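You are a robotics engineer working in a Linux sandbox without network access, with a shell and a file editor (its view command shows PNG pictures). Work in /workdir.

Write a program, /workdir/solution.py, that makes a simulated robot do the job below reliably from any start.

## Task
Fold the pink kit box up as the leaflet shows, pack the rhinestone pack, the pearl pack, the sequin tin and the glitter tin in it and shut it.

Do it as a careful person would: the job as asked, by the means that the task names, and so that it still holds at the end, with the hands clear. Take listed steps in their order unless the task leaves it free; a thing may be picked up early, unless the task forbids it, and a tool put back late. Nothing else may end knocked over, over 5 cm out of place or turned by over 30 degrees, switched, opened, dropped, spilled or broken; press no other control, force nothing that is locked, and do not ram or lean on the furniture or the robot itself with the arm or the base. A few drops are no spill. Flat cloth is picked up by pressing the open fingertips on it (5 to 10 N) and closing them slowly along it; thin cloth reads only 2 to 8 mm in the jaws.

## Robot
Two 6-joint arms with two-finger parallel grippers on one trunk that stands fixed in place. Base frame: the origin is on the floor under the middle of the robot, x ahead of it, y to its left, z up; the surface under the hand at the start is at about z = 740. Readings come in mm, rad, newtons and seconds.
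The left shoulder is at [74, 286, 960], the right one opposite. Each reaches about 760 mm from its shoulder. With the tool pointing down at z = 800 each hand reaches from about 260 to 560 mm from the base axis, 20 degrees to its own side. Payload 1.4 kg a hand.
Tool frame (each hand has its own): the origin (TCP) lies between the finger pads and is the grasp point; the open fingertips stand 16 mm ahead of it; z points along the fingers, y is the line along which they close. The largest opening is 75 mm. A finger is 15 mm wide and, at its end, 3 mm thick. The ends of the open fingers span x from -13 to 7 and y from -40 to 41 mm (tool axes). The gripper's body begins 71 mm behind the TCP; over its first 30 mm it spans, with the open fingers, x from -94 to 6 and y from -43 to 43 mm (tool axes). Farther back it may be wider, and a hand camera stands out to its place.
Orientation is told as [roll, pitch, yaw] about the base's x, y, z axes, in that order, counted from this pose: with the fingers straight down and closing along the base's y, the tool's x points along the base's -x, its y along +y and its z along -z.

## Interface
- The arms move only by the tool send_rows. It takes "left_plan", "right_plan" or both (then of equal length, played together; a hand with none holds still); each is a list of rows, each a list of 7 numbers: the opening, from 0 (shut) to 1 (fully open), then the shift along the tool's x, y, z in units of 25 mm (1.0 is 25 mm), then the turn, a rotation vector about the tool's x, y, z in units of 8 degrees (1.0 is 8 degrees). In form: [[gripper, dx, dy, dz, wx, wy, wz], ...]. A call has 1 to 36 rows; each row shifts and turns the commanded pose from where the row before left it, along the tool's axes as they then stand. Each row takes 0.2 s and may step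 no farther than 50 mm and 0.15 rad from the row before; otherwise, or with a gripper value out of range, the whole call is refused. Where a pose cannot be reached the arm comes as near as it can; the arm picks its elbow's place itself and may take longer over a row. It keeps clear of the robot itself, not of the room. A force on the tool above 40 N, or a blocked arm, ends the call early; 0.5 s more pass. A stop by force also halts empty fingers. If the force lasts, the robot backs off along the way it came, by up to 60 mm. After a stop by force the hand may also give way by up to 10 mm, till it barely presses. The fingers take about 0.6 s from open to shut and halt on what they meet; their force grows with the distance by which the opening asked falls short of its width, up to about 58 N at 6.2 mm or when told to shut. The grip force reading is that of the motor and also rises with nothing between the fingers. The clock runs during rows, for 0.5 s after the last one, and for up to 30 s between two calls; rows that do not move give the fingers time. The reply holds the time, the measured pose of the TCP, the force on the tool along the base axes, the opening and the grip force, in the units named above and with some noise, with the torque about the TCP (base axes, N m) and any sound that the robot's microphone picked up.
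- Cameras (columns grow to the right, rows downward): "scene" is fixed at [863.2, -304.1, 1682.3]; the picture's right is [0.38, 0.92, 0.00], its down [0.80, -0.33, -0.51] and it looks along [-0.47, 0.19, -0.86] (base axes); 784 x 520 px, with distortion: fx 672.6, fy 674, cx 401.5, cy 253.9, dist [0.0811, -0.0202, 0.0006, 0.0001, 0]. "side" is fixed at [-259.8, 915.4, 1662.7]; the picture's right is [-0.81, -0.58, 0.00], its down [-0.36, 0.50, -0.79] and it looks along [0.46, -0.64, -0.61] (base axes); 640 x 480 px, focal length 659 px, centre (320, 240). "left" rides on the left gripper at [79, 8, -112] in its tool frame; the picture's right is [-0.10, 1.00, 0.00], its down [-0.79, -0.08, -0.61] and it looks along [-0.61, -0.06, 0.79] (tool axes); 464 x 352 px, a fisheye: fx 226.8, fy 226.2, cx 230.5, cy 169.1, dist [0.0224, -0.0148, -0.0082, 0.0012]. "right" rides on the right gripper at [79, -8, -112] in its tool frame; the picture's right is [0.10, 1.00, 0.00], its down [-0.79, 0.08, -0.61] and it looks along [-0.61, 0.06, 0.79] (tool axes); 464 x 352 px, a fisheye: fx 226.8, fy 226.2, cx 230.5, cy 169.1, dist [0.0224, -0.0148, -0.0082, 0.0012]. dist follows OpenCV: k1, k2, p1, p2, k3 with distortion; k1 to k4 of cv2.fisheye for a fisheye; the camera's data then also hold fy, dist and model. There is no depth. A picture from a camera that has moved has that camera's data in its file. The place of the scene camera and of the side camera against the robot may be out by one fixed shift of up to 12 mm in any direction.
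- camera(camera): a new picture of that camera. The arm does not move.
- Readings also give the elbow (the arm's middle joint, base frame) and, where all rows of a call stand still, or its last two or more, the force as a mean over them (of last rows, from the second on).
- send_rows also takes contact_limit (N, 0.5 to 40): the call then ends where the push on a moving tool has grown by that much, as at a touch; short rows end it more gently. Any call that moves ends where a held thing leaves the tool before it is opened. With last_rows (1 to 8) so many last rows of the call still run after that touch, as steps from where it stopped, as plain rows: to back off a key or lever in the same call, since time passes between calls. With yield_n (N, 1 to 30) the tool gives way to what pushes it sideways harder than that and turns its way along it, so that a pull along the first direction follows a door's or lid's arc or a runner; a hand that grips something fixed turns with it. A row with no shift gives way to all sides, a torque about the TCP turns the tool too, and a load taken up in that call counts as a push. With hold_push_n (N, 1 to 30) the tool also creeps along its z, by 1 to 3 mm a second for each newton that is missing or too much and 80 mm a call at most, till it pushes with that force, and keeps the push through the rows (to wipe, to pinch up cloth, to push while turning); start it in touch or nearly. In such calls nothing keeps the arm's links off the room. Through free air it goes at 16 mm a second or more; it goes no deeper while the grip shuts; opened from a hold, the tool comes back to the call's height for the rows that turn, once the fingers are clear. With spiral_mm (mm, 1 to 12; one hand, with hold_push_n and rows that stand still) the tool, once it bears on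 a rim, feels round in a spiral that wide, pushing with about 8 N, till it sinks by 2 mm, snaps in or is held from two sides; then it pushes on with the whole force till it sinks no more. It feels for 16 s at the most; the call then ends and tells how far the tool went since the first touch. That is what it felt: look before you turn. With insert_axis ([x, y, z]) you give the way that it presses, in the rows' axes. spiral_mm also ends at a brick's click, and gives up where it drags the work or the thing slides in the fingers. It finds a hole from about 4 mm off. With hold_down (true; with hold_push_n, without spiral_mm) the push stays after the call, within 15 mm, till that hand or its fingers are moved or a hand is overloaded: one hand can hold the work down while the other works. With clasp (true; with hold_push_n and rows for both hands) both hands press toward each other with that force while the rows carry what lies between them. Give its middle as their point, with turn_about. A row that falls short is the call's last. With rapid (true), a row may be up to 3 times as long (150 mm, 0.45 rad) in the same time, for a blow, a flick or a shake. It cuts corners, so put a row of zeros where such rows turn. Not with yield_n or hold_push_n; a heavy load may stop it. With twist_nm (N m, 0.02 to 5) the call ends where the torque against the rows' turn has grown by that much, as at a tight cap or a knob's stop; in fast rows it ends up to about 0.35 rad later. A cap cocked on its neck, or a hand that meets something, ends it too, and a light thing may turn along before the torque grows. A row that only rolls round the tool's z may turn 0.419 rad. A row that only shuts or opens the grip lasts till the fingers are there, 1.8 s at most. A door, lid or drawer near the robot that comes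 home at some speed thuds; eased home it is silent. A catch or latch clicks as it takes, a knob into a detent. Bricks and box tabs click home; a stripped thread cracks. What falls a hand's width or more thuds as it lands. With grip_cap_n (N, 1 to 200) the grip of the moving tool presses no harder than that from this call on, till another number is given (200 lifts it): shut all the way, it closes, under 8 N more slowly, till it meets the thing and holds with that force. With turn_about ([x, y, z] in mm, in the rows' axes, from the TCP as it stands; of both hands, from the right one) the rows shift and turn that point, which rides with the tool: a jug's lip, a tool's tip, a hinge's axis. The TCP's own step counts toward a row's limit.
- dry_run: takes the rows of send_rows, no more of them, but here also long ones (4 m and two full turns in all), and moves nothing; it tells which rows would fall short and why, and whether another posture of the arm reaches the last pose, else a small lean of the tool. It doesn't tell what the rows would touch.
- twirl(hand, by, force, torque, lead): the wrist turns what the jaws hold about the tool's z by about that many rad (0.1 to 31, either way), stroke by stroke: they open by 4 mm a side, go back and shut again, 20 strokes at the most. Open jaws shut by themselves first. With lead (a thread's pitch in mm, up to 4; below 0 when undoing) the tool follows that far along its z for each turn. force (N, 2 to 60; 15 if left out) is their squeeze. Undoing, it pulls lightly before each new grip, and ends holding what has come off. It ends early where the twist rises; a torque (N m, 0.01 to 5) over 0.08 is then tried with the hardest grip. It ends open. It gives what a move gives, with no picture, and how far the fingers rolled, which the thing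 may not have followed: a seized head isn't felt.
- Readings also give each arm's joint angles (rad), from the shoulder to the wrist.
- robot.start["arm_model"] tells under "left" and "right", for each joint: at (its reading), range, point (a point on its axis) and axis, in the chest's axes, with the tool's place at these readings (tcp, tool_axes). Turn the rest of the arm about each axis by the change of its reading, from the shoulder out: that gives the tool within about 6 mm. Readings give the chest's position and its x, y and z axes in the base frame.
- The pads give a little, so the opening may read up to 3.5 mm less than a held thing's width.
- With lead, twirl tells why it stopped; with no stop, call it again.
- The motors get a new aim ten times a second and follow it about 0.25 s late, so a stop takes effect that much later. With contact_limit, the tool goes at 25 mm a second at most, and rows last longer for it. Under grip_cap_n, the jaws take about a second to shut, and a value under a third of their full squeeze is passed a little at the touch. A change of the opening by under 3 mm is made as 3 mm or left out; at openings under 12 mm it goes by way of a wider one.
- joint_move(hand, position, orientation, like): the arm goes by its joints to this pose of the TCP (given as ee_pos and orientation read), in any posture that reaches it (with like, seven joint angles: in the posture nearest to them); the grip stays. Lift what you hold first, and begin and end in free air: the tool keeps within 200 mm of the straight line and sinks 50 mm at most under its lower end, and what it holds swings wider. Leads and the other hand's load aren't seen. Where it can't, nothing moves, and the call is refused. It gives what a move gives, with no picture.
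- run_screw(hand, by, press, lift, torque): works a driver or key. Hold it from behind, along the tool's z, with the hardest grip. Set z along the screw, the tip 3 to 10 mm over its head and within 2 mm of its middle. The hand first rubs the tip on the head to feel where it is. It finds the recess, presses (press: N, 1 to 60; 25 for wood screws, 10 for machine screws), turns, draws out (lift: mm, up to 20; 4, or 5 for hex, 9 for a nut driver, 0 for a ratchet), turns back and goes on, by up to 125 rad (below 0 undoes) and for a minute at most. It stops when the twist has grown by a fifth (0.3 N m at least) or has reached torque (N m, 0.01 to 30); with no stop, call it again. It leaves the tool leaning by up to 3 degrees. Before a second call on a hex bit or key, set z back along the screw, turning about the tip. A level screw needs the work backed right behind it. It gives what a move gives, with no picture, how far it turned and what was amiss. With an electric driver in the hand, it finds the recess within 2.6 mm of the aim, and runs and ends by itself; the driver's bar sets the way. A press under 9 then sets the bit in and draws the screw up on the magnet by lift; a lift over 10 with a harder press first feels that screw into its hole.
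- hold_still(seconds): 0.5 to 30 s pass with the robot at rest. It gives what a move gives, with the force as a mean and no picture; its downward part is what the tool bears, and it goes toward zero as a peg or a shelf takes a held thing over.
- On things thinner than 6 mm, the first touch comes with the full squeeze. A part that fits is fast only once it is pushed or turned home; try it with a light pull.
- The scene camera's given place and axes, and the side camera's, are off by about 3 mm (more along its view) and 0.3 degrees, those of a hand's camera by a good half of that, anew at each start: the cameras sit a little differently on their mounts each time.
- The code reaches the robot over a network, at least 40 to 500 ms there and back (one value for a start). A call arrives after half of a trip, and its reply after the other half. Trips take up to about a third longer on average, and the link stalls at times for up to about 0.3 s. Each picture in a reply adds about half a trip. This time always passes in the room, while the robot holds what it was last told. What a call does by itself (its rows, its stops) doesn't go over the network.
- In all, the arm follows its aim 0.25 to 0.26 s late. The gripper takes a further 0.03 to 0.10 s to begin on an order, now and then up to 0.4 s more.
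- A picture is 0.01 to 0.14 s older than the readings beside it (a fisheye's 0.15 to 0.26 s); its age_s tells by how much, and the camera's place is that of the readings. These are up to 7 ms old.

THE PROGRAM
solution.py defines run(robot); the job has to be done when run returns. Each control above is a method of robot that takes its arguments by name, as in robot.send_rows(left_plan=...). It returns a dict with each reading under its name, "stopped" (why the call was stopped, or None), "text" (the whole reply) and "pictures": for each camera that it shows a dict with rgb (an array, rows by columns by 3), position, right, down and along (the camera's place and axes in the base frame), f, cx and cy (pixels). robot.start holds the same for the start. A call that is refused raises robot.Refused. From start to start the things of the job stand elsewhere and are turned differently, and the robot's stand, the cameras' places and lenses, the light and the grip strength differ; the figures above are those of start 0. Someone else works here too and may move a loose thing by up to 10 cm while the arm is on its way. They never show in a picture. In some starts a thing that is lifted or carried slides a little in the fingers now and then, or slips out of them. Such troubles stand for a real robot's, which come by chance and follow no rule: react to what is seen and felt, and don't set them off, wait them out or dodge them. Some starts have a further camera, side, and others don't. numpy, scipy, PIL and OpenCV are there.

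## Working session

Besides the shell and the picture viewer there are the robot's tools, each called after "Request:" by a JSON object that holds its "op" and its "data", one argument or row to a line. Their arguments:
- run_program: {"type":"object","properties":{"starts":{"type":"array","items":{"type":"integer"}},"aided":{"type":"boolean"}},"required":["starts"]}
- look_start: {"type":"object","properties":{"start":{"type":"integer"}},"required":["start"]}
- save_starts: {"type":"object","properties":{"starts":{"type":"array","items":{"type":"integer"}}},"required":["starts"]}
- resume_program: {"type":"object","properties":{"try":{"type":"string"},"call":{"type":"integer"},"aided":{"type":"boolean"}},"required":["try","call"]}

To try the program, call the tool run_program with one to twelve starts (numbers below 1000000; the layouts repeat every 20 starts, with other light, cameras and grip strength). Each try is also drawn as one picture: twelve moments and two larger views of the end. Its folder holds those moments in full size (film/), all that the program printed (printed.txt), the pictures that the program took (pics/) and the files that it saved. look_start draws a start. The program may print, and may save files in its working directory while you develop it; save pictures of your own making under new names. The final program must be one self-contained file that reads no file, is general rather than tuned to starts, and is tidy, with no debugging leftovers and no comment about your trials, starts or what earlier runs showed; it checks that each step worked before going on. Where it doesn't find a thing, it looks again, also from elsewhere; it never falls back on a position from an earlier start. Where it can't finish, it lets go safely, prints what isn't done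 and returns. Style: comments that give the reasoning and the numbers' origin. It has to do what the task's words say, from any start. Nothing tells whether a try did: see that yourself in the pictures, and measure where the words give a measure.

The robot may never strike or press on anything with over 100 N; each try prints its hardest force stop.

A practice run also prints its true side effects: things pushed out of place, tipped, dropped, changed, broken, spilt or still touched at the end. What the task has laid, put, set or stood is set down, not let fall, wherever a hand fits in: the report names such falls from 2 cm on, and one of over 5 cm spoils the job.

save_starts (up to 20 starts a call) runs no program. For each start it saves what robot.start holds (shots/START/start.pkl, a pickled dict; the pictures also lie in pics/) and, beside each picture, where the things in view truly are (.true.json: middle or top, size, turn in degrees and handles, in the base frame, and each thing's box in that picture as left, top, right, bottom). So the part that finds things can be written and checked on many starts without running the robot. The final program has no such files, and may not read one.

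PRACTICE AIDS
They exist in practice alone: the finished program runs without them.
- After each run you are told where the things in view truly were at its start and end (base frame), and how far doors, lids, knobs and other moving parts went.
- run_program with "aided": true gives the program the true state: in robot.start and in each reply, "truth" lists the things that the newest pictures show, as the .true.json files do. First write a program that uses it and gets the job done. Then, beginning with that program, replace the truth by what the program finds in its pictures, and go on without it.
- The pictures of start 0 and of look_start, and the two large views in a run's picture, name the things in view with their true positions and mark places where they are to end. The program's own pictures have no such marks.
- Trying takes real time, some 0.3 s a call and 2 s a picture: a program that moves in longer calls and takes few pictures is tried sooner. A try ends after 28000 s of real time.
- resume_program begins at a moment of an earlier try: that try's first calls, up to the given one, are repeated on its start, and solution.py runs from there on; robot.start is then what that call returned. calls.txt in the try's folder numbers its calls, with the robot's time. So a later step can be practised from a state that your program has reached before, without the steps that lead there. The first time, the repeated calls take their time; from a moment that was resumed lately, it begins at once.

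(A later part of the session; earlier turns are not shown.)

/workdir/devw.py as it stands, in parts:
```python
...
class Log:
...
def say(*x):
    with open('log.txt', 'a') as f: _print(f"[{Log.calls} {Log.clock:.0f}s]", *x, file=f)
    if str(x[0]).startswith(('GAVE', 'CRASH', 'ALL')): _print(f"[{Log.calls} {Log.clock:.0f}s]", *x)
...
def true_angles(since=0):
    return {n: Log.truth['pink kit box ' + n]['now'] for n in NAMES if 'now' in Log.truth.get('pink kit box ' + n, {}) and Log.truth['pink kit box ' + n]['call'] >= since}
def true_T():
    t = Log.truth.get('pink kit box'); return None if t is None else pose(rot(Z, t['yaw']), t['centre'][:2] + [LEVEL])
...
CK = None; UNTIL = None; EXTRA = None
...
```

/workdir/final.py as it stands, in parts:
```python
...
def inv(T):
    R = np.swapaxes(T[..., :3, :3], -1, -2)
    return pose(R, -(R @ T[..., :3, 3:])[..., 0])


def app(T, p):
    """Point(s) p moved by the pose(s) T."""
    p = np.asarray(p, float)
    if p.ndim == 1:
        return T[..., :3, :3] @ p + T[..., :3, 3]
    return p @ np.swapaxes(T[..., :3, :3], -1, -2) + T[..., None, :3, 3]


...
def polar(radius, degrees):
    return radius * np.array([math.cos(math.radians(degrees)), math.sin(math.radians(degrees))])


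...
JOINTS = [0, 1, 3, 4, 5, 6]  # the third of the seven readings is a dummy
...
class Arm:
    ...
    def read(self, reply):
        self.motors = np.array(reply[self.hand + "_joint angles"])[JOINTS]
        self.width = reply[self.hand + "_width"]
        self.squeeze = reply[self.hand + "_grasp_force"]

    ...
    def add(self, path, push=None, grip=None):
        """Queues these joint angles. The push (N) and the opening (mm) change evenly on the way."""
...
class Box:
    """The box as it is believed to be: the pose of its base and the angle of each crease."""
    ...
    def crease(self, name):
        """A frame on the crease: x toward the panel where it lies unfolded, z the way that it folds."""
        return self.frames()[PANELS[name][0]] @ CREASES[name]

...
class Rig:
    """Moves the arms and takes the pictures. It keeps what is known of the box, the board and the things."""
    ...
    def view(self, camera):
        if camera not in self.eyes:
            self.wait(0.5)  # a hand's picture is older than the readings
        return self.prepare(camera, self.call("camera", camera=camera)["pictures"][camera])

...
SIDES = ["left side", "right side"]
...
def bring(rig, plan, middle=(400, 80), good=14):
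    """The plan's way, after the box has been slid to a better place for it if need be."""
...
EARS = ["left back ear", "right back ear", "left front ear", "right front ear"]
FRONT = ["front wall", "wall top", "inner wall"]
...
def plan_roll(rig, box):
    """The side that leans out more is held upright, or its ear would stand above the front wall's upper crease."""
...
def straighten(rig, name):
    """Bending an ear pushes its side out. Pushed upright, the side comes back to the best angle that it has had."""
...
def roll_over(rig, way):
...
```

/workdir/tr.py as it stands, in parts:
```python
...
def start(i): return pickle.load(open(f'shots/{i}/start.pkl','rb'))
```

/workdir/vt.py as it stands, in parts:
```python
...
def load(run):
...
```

```bash
cd /workdir && ls runs | tail -20 && ls runs/050_start31 runs/050_start31/film | head -60 && cat ro.py && cat devw.py && cat x1.py && cat mk.sh
```

```text
043_start6
044_start10
045_start10
046_start0
046_start1
046_start10
046_start3
047_start0
047_start1
047_start10
047_start3
048_start0
049_start0
049_start1
049_start10
049_start3
050_start24
050_start26
050_start31
050_start33
runs/050_start31:
calls.txt
ck_120.pkl
ck_337.pkl
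ck_434.pkl
ck_452.pkl
ck_783.pkl
film
film.png
log.txt
looks.pkl
pics
printed.txt
rows.pkl
solution.py

runs/050_start31/film:
00_0s.png
01_93s.png
02_303s.png
03_476s.png
04_684s.png
05_835s.png
06_1020s.png
07_1304s.png
08_1491s.png
09_1640s.png
10_1830s.png
11_1922s.png
"""ro.py run...: roll-over rows in the front crease's frame (inner tip x,z; lag; w; g; holder lag)"""
import sys,pickle,numpy as np
exec(open('lk.py').read())
for run in sys.argv[1:]:
    R=pickle.load(open(f'runs/{run}/rows.pkl','rb'));rows=[]
    for r in R:
        if 'roll_over' in r[2]: rows.append(r)
        elif rows and 'resync' not in r[2]: break
    L=[l for l in records(run) if l['call']<rows[0][0]][-1];b=true_box(L);F=b.crease('front wall');s=''
    for c,ctl,st,t,A in rows:
        if 'move' not in st[:3] or ctl!='send_rows': continue
        a,h=A[1],A[0]
        def tip(T,w):
            p=app(inv(F)@T,np.array([[-2.5,w/2,16],[-2.5,-w/2,16]]));return p[p[:,0].argmin()]
        p=tip(a['pose'],a['w']);hl=inv(F)[:3,:3]@(app(h['pose'],TIP)-app(h['goal'],TIP))
        s+=f"{c}:({p[0]:.0f},{p[2]:.0f}) w{a['w']:.0f} g{a['g']:.0f} F{-(F[:3,0]@a['f'])*-1:.0f},{a['f'][2]:.0f} h{hl[0]:.0f} | "
    print(run,s,'\n')


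# ================================================================ development wrapper
import sys, pickle, base64, traceback, time, copy
class Log:
    calls = 0; clock = 0.0; truth = {}; looks = []; n = 0; off = np.eye(4); rows = []; marks = 0; keys = {'clock', 'stopped', 'text', 'pictures', 'truth', 'chest position', 'chest axes'}
_print = print
def say(*x):
    with open('log.txt', 'a') as f: _print(f"[{Log.calls} {Log.clock:.0f}s]", *x, file=f)
    if str(x[0]).startswith(('GAVE', 'CRASH', 'ALL')): _print(f"[{Log.calls} {Log.clock:.0f}s]", *x)
if __name__ != '__main__': print = say
def sh(n): return ''.join(w[0] for w in n.split()) if n != 'lid' else 'lid'
_call = Rig.call
def _logged(self, control, **k):
    Log.calls += 1
    try: r = _call(self, control, **k)
    except self.robot.Refused as e:
        say('REFUSED', control, str(e)[:160]); raise
    Log.clock = r.get('clock', Log.clock)
    for t in r.get('truth') or []: Log.truth[t['name']] = dict(t, call=Log.calls)
    if r.get('stopped'): say('STOP', str(r['stopped'])[:170], '@', '<'.join(f.name for f in traceback.extract_stack()[-3:-7:-1]))
    if control == 'send_rows' and not r.get('stopped') and max(np.linalg.norm(a.lag()) * (not a.queue) for a in self.arms) > 20:
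        say('LAG', *[a.lag().round() for a in self.arms], '<'.join(f.name for f in traceback.extract_stack()[-3:-6:-1]), r['text'][:200] if 'reach' in r['text'] else '')
    for key in r:
        if key not in Log.keys and not key.startswith(('left_', 'right_')): Log.keys.add(key); say('KEY', key, str(r[key])[:100])
    for line in r.get('text', '').split(chr(10)):
        if any(w in line.lower() for w in ('sound', 'heard', 'click', 'thud', 'microph')): say('SOUND', line[:150])
    if control != 'camera': Log.rows.append((Log.calls, control, [f.name for f in traceback.extract_stack()[-2:-7:-1]], r['clock'],
                     [dict(pose=a.pose, goal=a.goal, w=a.width, g=a.squeeze, push=a.sent[1], f=r[a.hand + '_force'], motors=a.motors, way=a.way) for a in self.arms]))
    return r
Rig.call = _logged
def true_angles(since=0):
    return {n: Log.truth['pink kit box ' + n]['now'] for n in NAMES if 'now' in Log.truth.get('pink kit box ' + n, {}) and Log.truth['pink kit box ' + n]['call'] >= since}
def true_T():
    t = Log.truth.get('pink kit box'); return None if t is None else pose(rot(Z, t['yaw']), t['centre'][:2] + [LEVEL])
def pack_view(v): return dict({k: x for k, x in v.__dict__.items() if k not in ('rgb', 'smooth')}, jpg=cv2.imencode('.jpg', v.rgb[..., ::-1], [1, 96, cv2.IMWRITE_JPEG_SAMPLING_FACTOR, cv2.IMWRITE_JPEG_SAMPLING_FACTOR_444])[1])
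def keep(**d):
    with open('looks.pkl', 'ab') as f: pickle.dump(dict(d, call=Log.calls, truth=dict(Log.truth), off=Log.off), f)
_view = Rig.view; Log.views = []
def view_(self, c):
    v = _view(self, c); v.name = c; v.call = Log.calls; Log.views.append(v); return v
Rig.view = view_
_look = Rig.look
def look_(self, views=(), *doubts, **k):
    before = self.box; c0 = min([Log.calls] + [v.call for v in views]); n = len(Log.views)
    try: return _look(self, views, *doubts, **k)
    finally:
        named = list(dict.fromkeys(x for ch in doubts for x in ch[0])); ta = true_angles(c0); T = true_T(); Log.n += 1
        keep(kind='look', n=Log.n, views=[pack_view(v) for v in list(views) + Log.views[n:]], before=(before.T, before.angles), after=(self.box.T, self.box.angles), doubts=doubts, k=k)
        Log.views.clear(); who = traceback.extract_stack()[-2].name
        if who != 'calibrate':
            s = f'L{Log.n} {who[:7]} ({self.box.T[0,3]:.0f},{self.box.T[1,3]:.0f},{heading(self.box.T[:3,0]):.0f})'
            if T is not None:
                D = inv(Log.off @ T) @ self.box.T; s += f' e({D[0,3]:.0f},{D[1,3]:.0f},{heading(D[:3,0]):.0f})'
                if Log.truth['pink kit box'].get('tilt', 0) > 1: s += f" TILT{Log.truth['pink kit box']['tilt']}"
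            s += ''.join(f' {sh(x)}={self.box.angles[x]:.0f}/{ta.get(x, -1):.0f}' for x in named)
            s += ''.join(f' ({sh(x)} {self.box.angles[x]:.0f}/{a:.0f})' for x, a in ta.items() if x not in named and abs(a - self.box.angles[x]) > 7)
            say(s)
Rig.look = look_
_find = Thing.find
def find_(self, views, board, box):
    ok = _find(self, views, board, box); t = Log.truth.get(self.name); who = traceback.extract_stack()[-2].name
    keep(kind='find', name=self.name, views=[pack_view(v) for v in views], board=board, before=(box.T, box.angles), T=self.T, ok=ok)
    if who not in ('find_blank', 'bring') or not ok:
        say('find', self.name[:5], who[:6], 'NO' if not ok else f'{self.T[:3,3].round()}' + ('' if not t else f" e{(self.T[:3,3]-app(Log.off,t['centre'])).round()} {(heading(self.T[:3,0])-t['yaw']+90)%180-90:.0f}"))
    return ok
Thing.find = find_
_shoot = shoot
def shoot(rig, arm):
    n = len(arm.shots); was = arm.pose; _shoot(rig, arm); v = Log.views[-1]
    keep(kind='shot', views=[pack_view(v)], before=(rig.box.T, rig.box.angles), ok=len(arm.shots) > n)
    Log.cal = getattr(Log, 'cal', '') + (' %.0f' % gap(was, arm.shots[-1][2])[0] if len(arm.shots) > n else ' x')
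_fold = Pinch.fold
def fold_(p, *a):
    a0 = p.angle; c = Log.calls; _fold(p, *a)
    g = [round(r[4][p.arm.side < 0]['g']) for r in Log.rows if r[0] > c]
    say(f' pinch {sh(p.name)} {p.arm.hand[0]} y{p.y:.0f} f{p.flip} r{p.roll} t{p.top}: {a0:.0f}>{p.angle:.0f} g', ','.join(map(str, g[:-1])))
Pinch.fold = fold_
_drag, _bring = drag, bring
def drag(rig, T): say('drag to (%d,%d,%d)' % (*T[:2, 3], heading(T[:3, 0]))); _drag(rig, T)
def bring(rig, plan, *a, **k):
    w = _bring(rig, plan, *a, **k); f = traceback.extract_stack()[-2].name
    if f != 'raise_flap': say(f' plan {f}: {w.arm.hand[0]} {w.score:.0f}', *[c if isinstance(c, str) else round(c) for c in w.choice], *(w.holder.choice if w.holder else ''))
    return w
def state(rig):
    return dict(arms=[a.__dict__ for a in rig.arms], things=[t.__dict__ for t in rig.things], box=(rig.box.T, rig.box.angles), board=rig.board, eyes=rig.eyes,
                more={k: v for k, v in rig.__dict__.items() if k not in ('robot', 'arms', 'left', 'right', 'things', 'box', 'board', 'eyes')}, off=Log.off, calls=Log.calls, n=Log.n)
def mark(rig, name):
    if rig.box: pickle.dump(dict(state(rig), name=name), open(f'ck_{Log.calls}.pkl', 'wb'))
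    say('MARK', name, 'true:', ' '.join(f'{sh(n)}{a:.0f}' for n, a in true_angles().items() if a > 2))
def restore(robot, c):
    rig = Rig.__new__(Rig); rig.robot = robot; rig.arms = rig.left, rig.right = Arm.__new__(Arm), Arm.__new__(Arm); rig.things = kit()
    for o, d in zip(list(rig.arms) + rig.things, c['arms'] + c['things']): o.__dict__.update(d)
    rig.box = Box(*c['box']); rig.board = c['board']; rig.eyes = c['eyes']; rig.__dict__.update(c['more']); Log.off = c['off']; Log.calls = c['calls']; Log.n = c['n']
    return rig
CK = None; UNTIL = None; EXTRA = None
def run(robot):
    c = CK and pickle.loads(base64.b64decode(CK)); rig = restore(robot, c) if c else Rig(robot)
    for t in robot.start.get('truth') or []: Log.truth[t['name']] = dict(t, call=0)
    names = [w for w, _ in STEPS]
    try:
        if EXTRA: return EXTRA(rig)
        for what, step in STEPS[names.index(c['name']) if c else 0:]:
            if what != names[0]: mark(rig, what)
            if what == UNTIL: break
            step(rig)
            if what == names[0]:
                if true_T() is not None: Log.off = shift(rig.box.T[:3, 3] - true_T()[:3, 3])
                say('cal', Log.cal, 'off', Log.off[:2, 3].round(), list(rig.eyes))
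        else: say('ALL DONE')
    except Failed as trouble:
        say('GAVE UP', trouble); rig.let_go()
    except Exception:
        say('CRASH ' + ' '.join(f'{f.name}:{f.lineno}' for f in traceback.extract_tb(sys.exc_info()[2])) + ' ' + traceback.format_exc().split(chr(10))[-2])
    finally:
        pickle.dump(Log.rows, open('rows.pkl', 'wb'))
    with contextlib.suppress(Exception): rig.park(*rig.arms)
    with contextlib.suppress(Exception): rig.fixed_views(); mark(rig, 'end')
def peek(rig, *what):
    rig.view('scene'); t = Log.truth['pink kit box']; ta = true_angles(Log.calls)
    say(*what, t['centre'], t['yaw'], t['tilt'], ' '.join(f'{sh(n)}{a:.0f}' for n, a in ta.items() if abs(a) > 2), *[a.lag().round() for a in rig.arms])
def EXTRA(rig):
    name = 'left back ear'; way = plan_ear(rig, rig.box, name, 162); arm, holder = way.arm, way.holder.arm
    rig.park(arm); rig.travel(holder, way.holder.poses[0], 0)
    holder.to(way.holder.poses[1], 15).to(way.holder.poses[2], 4, -3 * Z).to(push=-16 * Z); rig.play()
    rig.travel(arm, way.poses[0], 0)
    for i, G in enumerate(way.poses[1:]):
        arm.to(G, 12); rig.play()
        if i in (3, 5, 7, 11): rig.view(arm.hand)
        peek(rig, i)
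#!/bin/bash
# usage: mk.sh [extra.py|-] [checkpoint.pkl] ; UNTIL='step name' ; mk.sh final -> clean program
cat src/*.py > final.py
if [ "$1" = final ]; then cp final.py solution.py; else
cat final.py devw.py > solution.py
[ -n "$1" -a "$1" != - ] && cat $1 >> solution.py
[ -n "$2" ] && echo "CK='$(base64 -w0 $2)'" >> solution.py
[ -n "$UNTIL" ] && echo "UNTIL='$UNTIL'" >> solution.py
fi
python3 -m py_compile solution.py
```

```bash
cd /workdir && python3 ro.py 049_start1 049_start3 049_start10 050_start24 050_start26 050_start31 050_start33 && cat lk.py
```

```text
049_start1 538:(-10,84) w65 g0 F-2,1 h-4 | 539:(-22,78) w65 g0 F5,4 h-4 | 540:(-33,65) w65 g0 F5,5 h-4 | 541:(-35,60) w65 g0 F2,6 h-4 | 542:(-35,39) w55 g0 F3,6 h-4 | 543:(-34,13) w36 g0 F-2,3 h-3 | 544:(-29,-3) w30 g0 F-4,9 h-3 | 545:(-12,-2) w19 g0 F0,1 h-3 | 548:(-8,-1) w9 g29 F-1,-0 h-4 | 550:(-12,14) w14 g0 F-4,-1 h-4 | 551:(-12,35) w14 g0 F3,-2 h-4 | 552:(-10,35) w9 g21 F-3,-1 h-4 | 553:(-8,30) w9 g21 F-1,19 h-4 | 555:(-10,13) w14 g0 F-2,2 h-4 | 556:(-11,34) w14 g0 F-0,-2 h-4 | 557:(-10,38) w9 g16 F-3,-1 h-4 | 558:(-10,25) w10 g18 F-1,21 h-4 |  

049_start3 599:(-12,84) w65 g0 F-1,1 h-2 | 600:(-25,75) w65 g0 F5,4 h-3 | 601:(-34,57) w65 g0 F2,4 h-3 | 602:(-35,44) w54 g0 F3,5 h-3 | 603:(-33,22) w36 g1 F5,5 h-3 | 604:(-28,1) w30 g1 F0,6 h-3 | 605:(-13,2) w19 g0 F0,1 h-1 | 608:(-8,2) w8 g54 F-5,0 h-2 | 610:(-10,11) w13 g0 F-1,-1 h-2 | 611:(-10,32) w13 g0 F-0,-2 h-2 | 612:(-9,35) w9 g22 F-2,-0 h-2 | 613:(-8,30) w9 g22 F1,20 h-2 | 615:(-10,13) w14 g0 F1,1 h-2 | 616:(-10,32) w14 g0 F0,-3 h-2 | 617:(-9,33) w9 g15 F-1,0 h-2 | 618:(-8,20) w10 g17 F2,22 h-2 |  

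049_start10 514:(-5,80) w65 g0 F-0,0 h1 | 515:(-19,75) w64 g0 F7,4 h1 | 516:(-31,61) w64 g0 F5,6 h1 | 517:(-32,52) w55 g0 F6,10 h1 | 518:(-32,50) w55 g0 F2,10 h0 | 519:(-31,45) w55 g0 F4,12 h0 | 520:(-27,4) w36 g1 F1,2 h1 | 521:(-28,-3) w30 g0 F-0,10 h1 | 522:(-22,-2) w21 g13 F-4,8 h1 | 523:(-10,0) w9 g25 F-7,1 h1 | 525:(-11,12) w13 g0 F-1,-2 h1 | 526:(-10,32) w13 g0 F-1,-3 h1 | 527:(-10,35) w9 g27 F-3,-0 h1 | 528:(-11,28) w9 g27 F-3,20 h1 | 530:(-12,15) w13 g0 F0,2 h1 | 531:(-10,33) w13 g1 F-1,-2 h1 | 532:(-9,33) w9 g24 F-2,1 h1 | 533:(-11,25) w9 g24 F-1,23 h1 |  

050_start24 480:(-6,85) w65 g0 F0,2 h-4 | 481:(-16,77) w65 g0 F5,2 h-4 | 482:(-25,65) w65 g0 F4,7 h-4 | 483:(-25,62) w65 g0 F6,11 h-4 | 484:(-24,55) w54 g0 F4,13 h-5 | 485:(-25,52) w54 g0 F4,15 h-5 | 486:(-37,7) w55 g1 F0,8 h-5 | 487:(-32,4) w37 g16 F1,9 h-4 | 488:(-28,3) w33 g27 F4,19 h-4 | 489:(-17,4) w20 g12 F1,18 h-4 | 490:(-5,6) w8 g60 F-1,6 h-5 | 492:(-8,12) w14 g0 F1,-1 h-5 | 493:(-8,36) w14 g0 F1,-2 h-5 | 494:(-6,36) w9 g24 F-1,1 h-5 | 495:(-7,34) w9 g24 F1,22 h-5 | 497:(-8,14) w13 g0 F0,-0 h-5 | 498:(-8,38) w13 g0 F-1,-2 h-5 | 499:(-7,38) w9 g29 F0,-1 h-5 | 500:(-7,32) w9 g29 F0,24 h-5 |  

050_start26 549:(-6,83) w65 g0 F1,-0 h-1 | 550:(-19,78) w65 g0 F6,4 h-1 | 551:(-31,60) w65 g0 F7,3 h-1 | 552:(-31,50) w54 g0 F4,7 h-1 | 553:(-30,47) w54 g0 F4,9 h-1 | 554:(-30,12) w36 g0 F0,3 h-1 | 555:(-28,1) w31 g1 F-4,8 h-1 | 556:(-18,0) w19 g9 F-2,4 h-1 | 557:(-8,1) w8 g56 F-5,1 h-1 | 559:(-9,14) w15 g0 F-1,-1 h-1 | 560:(-9,36) w15 g0 F-1,-1 h-1 | 561:(-7,36) w9 g22 F-3,0 h-1 | 562:(-8,33) w9 g22 F-1,20 h-1 | 564:(-9,17) w13 g0 F-1,1 h-1 | 565:(-9,36) w13 g0 F-2,-1 h-1 | 566:(-7,36) w9 g25 F2,0 h-1 | 567:(-7,32) w9 g26 F-0,24 h-1 |  

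050_start31 469:(-12,84) w65 g0 F-1,2 h-1 | 470:(-27,74) w65 g0 F6,3 h-1 | 471:(-34,59) w65 g0 F5,4 h-1 | 472:(-34,52) w55 g0 F4,8 h-1 | 473:(-33,46) w55 g0 F3,8 h-1 | 474:(-33,14) w36 g1 F2,3 h-1 | 475:(-29,1) w31 g8 F0,7 h-1 | 476:(-12,4) w19 g0 F-0,0 h-1 | 479:(-8,2) w8 g54 F-4,0 h-0 | 481:(-10,14) w14 g0 F-1,-1 h0 | 482:(-11,34) w14 g0 F-1,-2 h0 | 483:(-9,35) w9 g22 F0,-0 h-1 | 484:(-8,31) w9 g23 F-2,22 h-1 | 486:(-13,23) w14 g2 F-0,6 h-0 | 487:(-13,27) w14 g2 F0,-4 h-0 | 488:(-11,28) w12 g10 F-1,-4 h-0 | 489:(-8,18) w10 g14 F-2,22 h-1 |  

050_start33 453:(-11,83) w65 g0 F-1,1 h-2 | 454:(-23,76) w65 g0 F6,3 h-2 | 455:(-30,63) w64 g0 F6,5 h-2 | 456:(-30,55) w55 g0 F6,9 h-2 | 457:(-28,50) w55 g0 F4,12 h-2 | 458:(-33,38) w55 g0 F0,9 h-2 | 459:(-33,3) w36 g1 F3,5 h-2 | 460:(-30,1) w32 g16 F0,12 h-2 | 461:(-17,3) w19 g2 F-2,-0 h-1 | 464:(-8,2) w8 g47 F-6,2 h-2 | 466:(-12,11) w14 g6 F-4,-2 h-2 | 467:(-11,17) w12 g2 F-2,-5 h-1 | 468:(-9,24) w9 g10 F-1,-3 h-2 | 469:(-7,10) w9 g8 F-3,12 h-2 | 471:(-12,11) w14 g1 F-0,1 h-1 | 472:(-12,25) w14 g2 F1,-4 h-1 | 473:(-7,25) w8 g29 F-1,-6 h-1 | 474:(-6,18) w8 g30 F1,20 h-2 |  

"""harness for looks.pkl: records(run), views(rec), true_box(rec), draw(view, box)"""
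import sys,glob,pickle,time,os
os.environ['OMP_NUM_THREADS']=os.environ['OPENBLAS_NUM_THREADS']='1'
exec(compile(''.join(open(f).read() for f in sorted(glob.glob('src/*.py'))),'final.py','exec'))
def records(run,kind='look'):
    f=open(f'runs/{run}/looks.pkl','rb')
    while True:
        try: r=pickle.load(f)
        except EOFError: return
        if r['kind']==kind: yield r
def views(r):
    out=[]
    for d in r['views']:
        v=View.__new__(View);v.__dict__.update(d);v.rgb=cv2.imdecode(d['jpg'],1)[...,::-1].copy();v.smooth=cv2.GaussianBlur(v.rgb.astype('f4'),(0,0),.7);v.fitT=v.T;v.T=v.given;out.append(v)
    return out
def true_box(r):
    t=r['truth']['pink kit box'];a={n:r['truth']['pink kit box '+n]['now'] for n in NAMES if 'now' in r['truth'].get('pink kit box '+n,{})}
    return Box(r['off']@pose(rot(Z,t['yaw']),t['centre'][:2]+[LEVEL]),a)
def relook(r,doubts=None,vs=None):
    rig=Rig.__new__(Rig);rig.box=Box(*r['before']);vs=vs or views(r);rig.fixed_views=lambda:[]
    rig.look(vs,*(r['doubts'] if doubts is None else doubts),**r['k']);return rig.box,vs
def draw(v,box=None,s=2):
    im=cv2.resize(v.rgb[...,::-1],None,fx=s,fy=s,interpolation=cv2.INTER_CUBIC)
    if box:
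        e=v.edges(box)
        for p,c in zip(e['pixel'],e['crease']): cv2.circle(im,tuple(np.int32((p+.5)*s*4-2)),5,(255,0,0) if c else(0,200,0),-1,cv2.LINE_AA,2)
    return im
def crop(v,box,mark=None,size=200,out=400,at=(0,0,20)):
    c=v.project(app(box.T,at))[0];s=out/size;im=draw(v,mark,s);return cv2.getRectSubPix(im,(out,out),tuple(map(float,(c+.5)*s)))
def sheet(ims,cols):
    ims=list(ims)
    while len(ims)%cols: ims.append(ims[0]*0)
    cv2.imwrite('v/a.png',np.vstack([np.hstack(ims[i:i+cols]) for i in range(0,len(ims),cols)]))
def sh(n): return ''.join(w[0] for w in n.split()) if n != 'lid' else 'lid'
```

View /workdir/start0/pics/000_scene.png

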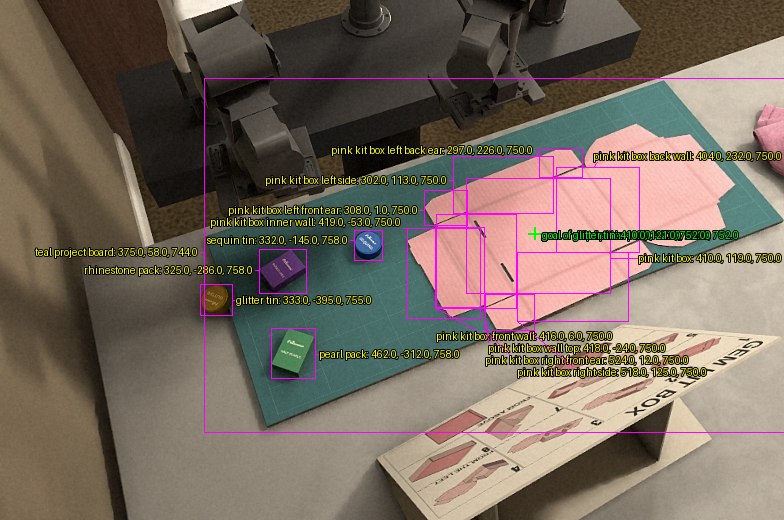

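```bash
cd /workdir && python3 - <<'E'
import re
s=open('devw.py').read()
s=s.replace("c = CK and pickle.loads(base64.b64decode(CK)); rig","c = CK and min((pickle.loads(base64.b64decode(x)) for x in CK), key=lambda c: sum(np.abs(d['motors'] - np.array(robot.start[d['hand'] + '_joint angles'])[JOINTS]).sum() for d in c['arms'])); rig")
s=s.replace("""    for key in r:
        if key not in Log.keys and not key.startswith(('left_', 'right_')): Log.keys.add(key); say('KEY', key, str(r[key])[:100])
""","""    for key in r:
        if key not in Log.keys and any(w in key.lower() for w in ('sound', 'hear', 'click')): say('KEY', key, str(r[key])[:100])
""")
open('devw.py','w').write(s)
E
cat > mk.sh <<'E'
#!/bin/bash
# usage: mk.sh [extra.py|-] [checkpoint.pkl ...] ; UNTIL='step name' ; mk.sh final -> clean program
cat src/*.py > final.py
if [ "$1" = final ]; then cp final.py solution.py; else
cat final.py devw.py > solution.py
[ -n "$1" -a "$1" != - ] && cat $1 >> solution.py
shift
if [ -n "$1" ]; then echo "CK=[" >> solution.py; for c in "$@"; do echo "'$(base64 -w0 $c)'," >> solution.py; done; echo "]" >> solution.py; fi
[ -n "$UNTIL" ] && echo "UNTIL='$UNTIL'" >> solution.py
fi
python3 -m py_compile solution.py
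E
cat > tab.py <<'E'
def tab(rig, *what, arm=None):
    rig.view('scene'); a = true_angles(); fresh = true_angles(Log.calls)
    f, w, i = (a.get(n, 0) for n in FRONT); p = polar(53, f) + polar(7, f + w) + polar(53.5, f + w + i); s = ''
    if arm:
        F = Box(Log.off @ true_T()).crease('front wall'); t = app(inv(F) @ arm.pose, np.array([[-2.5, arm.width / 2, 16], [-2.5, -arm.width / 2, 16]])); t = t[t[:, 0].argmin()]
        s = f'tip({t[0]:.0f},{t[2]:.0f}) w{arm.width:.1f} g{arm.squeeze:.0f}'
    say(*what, f'{f:.1f} {w:.1f} {i:.1f}{"" if "inner wall" in fresh else "?"} tab({p[0]:.1f},{p[1]:.1f})', s, 'S', *[f'{a.get(n, 0):.0f}' for n in SIDES + EARS[2:]])
E
cat tab.py > x2.py; cat >> x2.py <<'E'
def EXTRA(rig):
    if rig.box.angles[free := max(SIDES, key=rig.box.angles.get)] < 77: straighten(rig, free)
    way = bring(rig, lambda box: plan_roll(rig, box))
    _play = Rig.play
    def play(self, **o):
        try: _play(self, **o)
        finally:
            if traceback.extract_stack()[-2].name in ('move', 'roll_over'): tab(self, arm=way.arm)
    Rig.play = play
    roll_over(rig, way); tab(rig, 'end')
E
./mk.sh x2.py runs/050_start31/ck_452.pkl runs/050_start26/ck_544.pkl runs/050_start33/ck_448.pkl runs/049_start1/ck_522.pkl; ls -la solution.py; python3 -c "
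import json;d=json.load(open('shots/0/pics/000_scene.true.json'));print([t for t in (d if isinstance(d,list) else d['things']) if 'inner' in t['name'] or t['name']=='pink kit box'])"
```

```text
-rw-r--r-- 1 agent agent 253716 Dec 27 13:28 solution.py
[{'name': 'pink kit box', 'centre': [410.0, 119.0, 750.0], 'size': [163.0, 173.0, 3.0], 'yaw': 3.0, 'tilt': 0, 'foot_top_z': [749.0, 752.0], 'box': [466, 178, 610, 293]}, {'name': 'pink kit box inner wall', 'centre': [419.0, -53.0, 750.0], 'handles': [[420.0, -71.0, 750.0]], 'moves': 'turns', 'axis': [-1.0, -0.05, 0.0], 'pivot': [418.0, -27.0, 750.0], 'now': 0.0, 'shut_open': [90.0, 0.0], 'box': [407, 228, 480, 318]}]
```

Request:
{"op": "resume_program", "data": {
  "try": "050_start31",
  "call": 452,
  "aided": true
}}

```text
start 31: the program ran to its end; ended at 1078 s after 59 calls; force stops 0; side effects: none; picture: runs/051_start31/film.png
truly, at the start (base frame, mm): pink kit box middle [324.0, 164.0, 750.0], turned 0.0 degrees; rhinestone pack middle [209.0, -123.0, 758.0], turned 90.0 degrees; pink kit box inside top [324.0, 165.0, 752.0], turned 0.0 degrees; pearl pack middle [244.0, -227.0, 758.0], turned 128.0 degrees; sequin tin middle [465.0, -60.0, 758.0], turned 7.0 degrees; glitter tin middle [196.0, -34.0, 758.0], turned -149.0 degrees; pink kit box front wall middle [323.0, 50.0, 750.0], turned to -0.0 degrees (shut 90.0, open 0.0); teal project board middle [324.0, 165.0, 744.0], turned -90.0 degrees; pink kit box wall top middle [323.0, 20.0, 750.0], turned to -0.0 degrees (shut 90.0, open 0.0); pink kit box left side middle [216.0, 164.0, 750.0], turned to -0.0 degrees (shut 90.0, open 0.0); pink kit box right side middle [432.0, 163.0, 750.0], turned to -0.0 degrees (shut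 90.0, open 0.0); pink kit box left front ear middle [215.0, 52.0, 750.0], turned to -0.0 degrees (shut 90.0, open 0.0); pink kit box inner wall middle [323.0, -9.0, 750.0], turned to -0.0 degrees (shut 90.0, open 0.0); pink kit box right front ear middle [431.0, 50.0, 750.0], turned to -0.0 degrees (shut 90.0, open 0.0); pink kit box back wall middle [325.0, 277.0, 750.0], turned to -0.0 degrees (shut 90.0, open 0.0); pink kit box left back ear middle [217.0, 277.0, 750.0], turned to 0.0 degrees (shut 90.0, open 0.0)
truly, at the end (base frame, mm): pink kit box middle [347.0, 69.0, 750.0], turned -1.0 degrees; rhinestone pack middle [209.0, -123.0, 758.0], turned 90.0 degrees; pink kit box inside top [347.0, 71.0, 752.0], turned -1.0 degrees; pearl pack middle [244.0, -227.0, 758.0], turned 128.0 degrees; sequin tin middle [538.0, -65.0, 749.0], turned 38.0 degrees; glitter tin middle [196.0, -34.0, 758.0], turned -149.0 degrees; pink kit box wall top middle [345.0, -14.0, 804.0], turned to 80.1 degrees (shut 90.0, open 0.0); pink kit box right back ear middle [400.0, 149.0, 777.0], turned to 94.3 degrees (shut 90.0, open 0.0); pink kit box inner wall middle [346.0, -11.0, 779.0], turned to 99.0 degrees (shut 90.0, open 0.0); pink kit box front wall middle [345.0, -18.0, 777.0], turned to 89.6 degrees (shut 90.0, open 0.0); pink kit box right front ear middle [398.0, -15.0, 777.0], turned to 89.6 degrees (shut 90.0, open 0.0); pink kit box right side middle [428.0, 68.0, 777.0], turned to 89.4 degrees (shut 90.0, open 0.0); pink kit box left front ear middle [293.0, -13.0, 778.0], turned to 89.6 degrees (shut 90.0, open 0.0); pink kit box back wall middle [348.0, 182.0, 751.0], turned to 0.0 degrees (shut 90.0, open 0.0); pink kit box left side middle [265.0, 70.0,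 777.0], turned to 88.8 degrees (shut 90.0, open 0.0); teal project board middle [324.0, 165.0, 744.0], turned -90.0 degrees
truly, parts that move: pink kit box front wall turns from 90 (shut) to 0 (open) degrees: -0 at the start, -0.1 to 90.9 on the way, 89.6 at the end; pink kit box wall top turns from 90 (shut) to 0 (open) degrees: -0 at the start, -0.5 to 94.8 on the way, 80.1 at the end; pink kit box left side turns from 90 (shut) to 0 (open) degrees: -0 at the start, -0 to 139.1 on the way, 88.8 at the end; pink kit box right side turns from 90 (shut) to 0 (open) degrees: -0 at the start, -0 to 139.3 on the way, 89.4 at the end; pink kit box left front ear turns from 90 (shut) to 0 (open) degrees: -0 at the start, -9.3 to 160.6 on the way, 89.6 at the end; pink kit box inner wall turns from 90 (shut) to 0 (open) degrees: -0 at the start, -0 to 110.7 on the way, 99 at the end; pink kit box right front ear turns from 90 (shut) to 0 (open) degrees: -0 at the start, -9.6 to 160.3 on the way, 89.6 at the end; pink kit box back wall turns from 90 (shut) to 0 (open) degrees: -0 at the start, -1.2 to 1.7 on the way, 0 at the end
```

Request:
{"op": "resume_program", "data": {
  "try": "050_start26",
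  "call": 544,
  "aided": true
}}

```text
start 26: the program ran to its end; ended at 1496 s after 47 calls; force stops 0; side effects: none; picture: runs/052_start26/film.png
truly, at the start (base frame, mm): pink kit box middle [440.0, 167.0, 750.0], turned 1.0 degrees; rhinestone pack middle [596.0, -144.0, 758.0], turned 93.0 degrees; pink kit box inside top [439.0, 169.0, 752.0], turned 1.0 degrees; pearl pack middle [475.0, -93.0, 758.0], turned -92.0 degrees; sequin tin middle [582.0, -37.0, 758.0], turned -108.0 degrees; glitter tin middle [300.0, -36.0, 758.0], turned -17.0 degrees; pink kit box left side middle [331.0, 166.0, 750.0], turned to -0.0 degrees (shut 90.0, open 0.0); pink kit box left front ear middle [333.0, 53.0, 750.0], turned to -0.0 degrees (shut 90.0, open 0.0); pink kit box left back ear middle [330.0, 279.0, 750.0], turned to 0.0 degrees (shut 90.0, open 0.0); teal project board middle [439.0, 169.0, 744.0], turned -89.0 degrees; pink kit box front wall middle [441.0, 54.0, 750.0], turned to -0.0 degrees (shut 90.0, open 0.0); pink kit box wall top middle [441.0, 24.0, 750.0], turned to -0.0 degrees (shut 90.0, open 0.0); pink kit box back wall middle [438.0, 280.0, 750.0], turned to -0.0 degrees (shut 90.0, open 0.0); pink kit box inner wall middle [441.0, -6.0, 750.0], turned to -0.0 degrees (shut 90.0, open 0.0); pink kit box right side middle [548.0, 168.0, 750.0], turned to -0.0 degrees (shut 90.0, open 0.0); pink kit box left lid wing middle [340.0, 391.0, 750.0], turned to 0.0 degrees (shut 90.0, open 0.0)
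truly, at the end (base frame, mm): pink kit box middle [393.0, 145.0, 750.0], turned 9.0 degrees; rhinestone pack middle [596.0, -144.0, 758.0], turned 93.0 degrees; pink kit box inside top [393.0, 147.0, 752.0], turned 9.0 degrees; pearl pack middle [475.0, -93.0, 758.0], turned -92.0 degrees; sequin tin middle [582.0, -37.0, 758.0], turned -108.0 degrees; glitter tin middle [300.0, -36.0, 758.0], turned -17.0 degrees; pink kit box wall top middle [406.0, 63.0, 804.0], turned to 80.1 degrees (shut 90.0, open 0.0); pink kit box right back ear middle [432.0, 232.0, 777.0], turned to 97.2 degrees (shut 90.0, open 0.0); pink kit box inner wall middle [405.0, 66.0, 779.0], turned to 99.0 degrees (shut 90.0, open 0.0); pink kit box front wall middle [406.0, 59.0, 777.0], turned to 89.6 degrees (shut 90.0, open 0.0); pink kit box left front ear middle [354.0, 55.0, 778.0], turned to 89.6 degrees (shut 90.0, open 0.0); pink kit box right side middle [473.0, 158.0, 777.0], turned to 89.8 degrees (shut 90.0, open 0.0); pink kit box right front ear middle [457.0, 71.0, 777.0], turned to 89.6 degrees (shut 90.0, open 0.0); teal project board middle [439.0, 168.0, 744.0], turned -89.0 degrees; pink kit box back wall middle [375.0, 257.0, 751.0], turned to 0.1 degrees (shut 90.0, open 0.0); pink kit box left side middle [312.0, 132.0, 777.0], turned to 88.7 degrees (shut 90.0, open 0.0)
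truly, parts that move: pink kit box left side turns from 90 (shut) to 0 (open) degrees: -0 at the start, -0 to 139.8 on the way, 88.7 at the end; pink kit box left front ear turns from 90 (shut) to 0 (open) degrees: -0 at the start, -10.6 to 156 on the way, 89.6 at the end; pink kit box left back ear turns from 90 (shut) to 0 (open) degrees: 0 at the start, -10.6 to 169.1 on the way, 100.7 at the end; pink kit box front wall turns from 90 (shut) to 0 (open) degrees: -0 at the start, -0.1 to 90.8 on the way, 89.6 at the end; pink kit box wall top turns from 90 (shut) to 0 (open) degrees: -0 at the start, -0.4 to 96.8 on the way, 80.1 at the end; pink kit box back wall turns from 90 (shut) to 0 (open) degrees: -0 at the start, -6.2 to 1.5 on the way, 0.1 at the end; pink kit box inner wall turns from 90 (shut) to 0 (open) degrees: -0 at the start, -0 to 108.5 on the way, 99 at the end; pink kit box right side turns from 90 (shut) to 0 (open) degrees: -0 at the start, -0 to 138.5 on the way, 89.8 at the end
```

```bash
cd /workdir; for d in $(ls -d runs/05[12]*); do echo $d; cut -d']' -f2- $d/log.txt; done
```

```text
runs/051_start31
 L49 bring (370,70,0) e(-0,0,-1) (wt 1/10)
 drag to (353,73,0)
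 L50 drag (354,71,-1) e(0,-0,0) (wt 1/10)
  plan EXTRA: r 13 -1 0 right side
 50.1 10.1 3.2? tab(61.4,94.6) tip(355,165) w0.0 g42 S 83 89 95 95
 90.7 17.5 7.5 tab(-26.0,107.9) tip(-12,85) w65.0 g0 S 83 89 95 97
 90.9 39.1 14.0 tab(-48.6,89.8) tip(-26,76) w65.0 g0 S 83 89 95 101
 90.9 69.0 15.4 tab(-60.7,59.8) tip(-34,59) w64.6 g0 S 85 89 99 102
 90.8 79.4 20.5 tab(-60.2,44.3) tip(-34,51) w54.1 g0 S 88 89 98 99
 90.7 79.7 28.5 tab(-58.2,36.8) tip(-33,47) w53.8 g0 S 89 89 98 98
 88.5 94.8 52.7 tab(-35.5,8.2) tip(-32,14) w36.2 g1 S 90 90 90 90
 88.9 93.7 60.1 tab(-30.5,5.1) tip(-30,1) w32.0 g13 S 90 90 90 90
 88.9 78.5 89.9 tab(-17.6,2.3) tip(-18,1) w19.5 g11 S 88 89 90 90
 90.0 69.4 110.7 tab(-6.5,2.0) tip(-8,3) w8.6 g37 S 88 89 90 90
 89.6 69.7 106.1 tab(-10.5,2.1) tip(-12,14) w13.4 g0 S 88 89 90 90
 89.3 70.1 102.1 tab(-13.8,2.5) tip(-12,27) w13.8 g2 S 88 92 90 90
 89.9 71.3 108.8 tab(-6.5,1.8) tip(-8,28) w9.0 g12 S 88 91 90 90
 KEY heard click, click
 SOUND heard: click, click
 89.7 81.0 99.4 tab(-6.5,0.6) tip(-8,20) w9.3 g11 S 89 90 90 90
 89.6 80.5 98.7 tab(-7.6,0.7) tip(-9,12) w13.4 g1 S 89 89 90 90
 89.5 80.5 98.7 tab(-7.6,0.7) tip(-11,36) w13.4 g0 S 89 89 90 90
 89.6 80.6 99.8 tab(-6.5,0.7) tip(-9,37) w9.0 g24 S 89 89 90 90
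 89.6 80.6 99.8 tab(-6.5,0.7) tip(-6,31) w9.0 g24 S 89 89 90 90
 89.6 80.1 99.0 tab(-7.7,0.8) tip(-17,20) w29.4 g0 S 89 89 90 90
 end 89.6 80.1 99.0 tab(-7.7,0.8)  S 89 89 90 90
runs/052_start26
  plan EXTRA: r 8 -1 10 right side
 50.1 8.5 1.2? tab(64.6,92.9) tip(414,166) w0.0 g41 S 84 90 93 95
 90.6 14.4 5.2 tab(-20.8,110.0) tip(-8,86) w65.0 g0 S 84 90 93 95
 90.7 32.0 12.2 tab(-42.2,96.8) tip(-22,78) w64.8 g0 S 84 90 93 96
 90.8 67.1 12.3 tab(-59.9,64.7) tip(-33,61) w65.0 g0 S 85 90 99 98
 90.7 86.7 12.4 tab(-60.4,44.2) tip(-33,49) w54.6 g0 S 90 90 98 97
 90.6 95.4 28.7 tab(-51.5,21.8) tip(-30,39) w35.8 g0 S 90 90 93 93
 89.9 96.8 46.5 tab(-38.9,9.3) tip(-30,20) w36.0 g1 S 90 90 92 92
 89.3 96.5 61.7 tab(-26.8,2.9) tip(-26,0) w31.4 g0 S 90 90 90 90
 88.9 79.2 88.8 tab(-18.0,2.3) tip(-18,-1) w19.8 g10 S 89 90 90 90
 89.9 71.7 108.5 tab(-6.5,1.7) tip(-7,1) w8.5 g40 S 88 90 90 90
 89.7 75.4 103.6 tab(-7.7,1.3) tip(-9,16) w12.5 g0 S 88 90 90 90
 89.6 76.3 102.7 tab(-7.7,1.2) tip(-9,35) w12.5 g0 S 88 90 90 90
 89.8 76.1 104.1 tab(-6.6,1.2) tip(-8,35) w9.0 g30 S 89 90 90 90
 89.8 76.2 104.1 tab(-6.5,1.2) tip(-9,33) w9.0 g30 S 89 90 90 90
 89.6 77.6 101.4 tab(-7.8,1.1) tip(-9,18) w13.6 g0 S 89 90 90 90
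 89.6 77.7 101.3 tab(-7.8,1.1) tip(-9,35) w13.6 g0 S 89 90 90 90
 89.7 78.2 102.0 tab(-6.7,1.0) tip(-9,41) w9.0 g21 S 89 90 90 90
 KEY heard click, click
 SOUND heard: click, click
 89.6 80.4 100.0 tab(-6.5,0.7) tip(-8,34) w9.0 g20 S 89 90 90 90
 89.6 80.1 99.0 tab(-7.7,0.8) tip(-18,28) w29.8 g0 S 89 90 90 90
 end 89.6 80.1 99.0 tab(-7.7,0.8)  S 89 90 90 90
```

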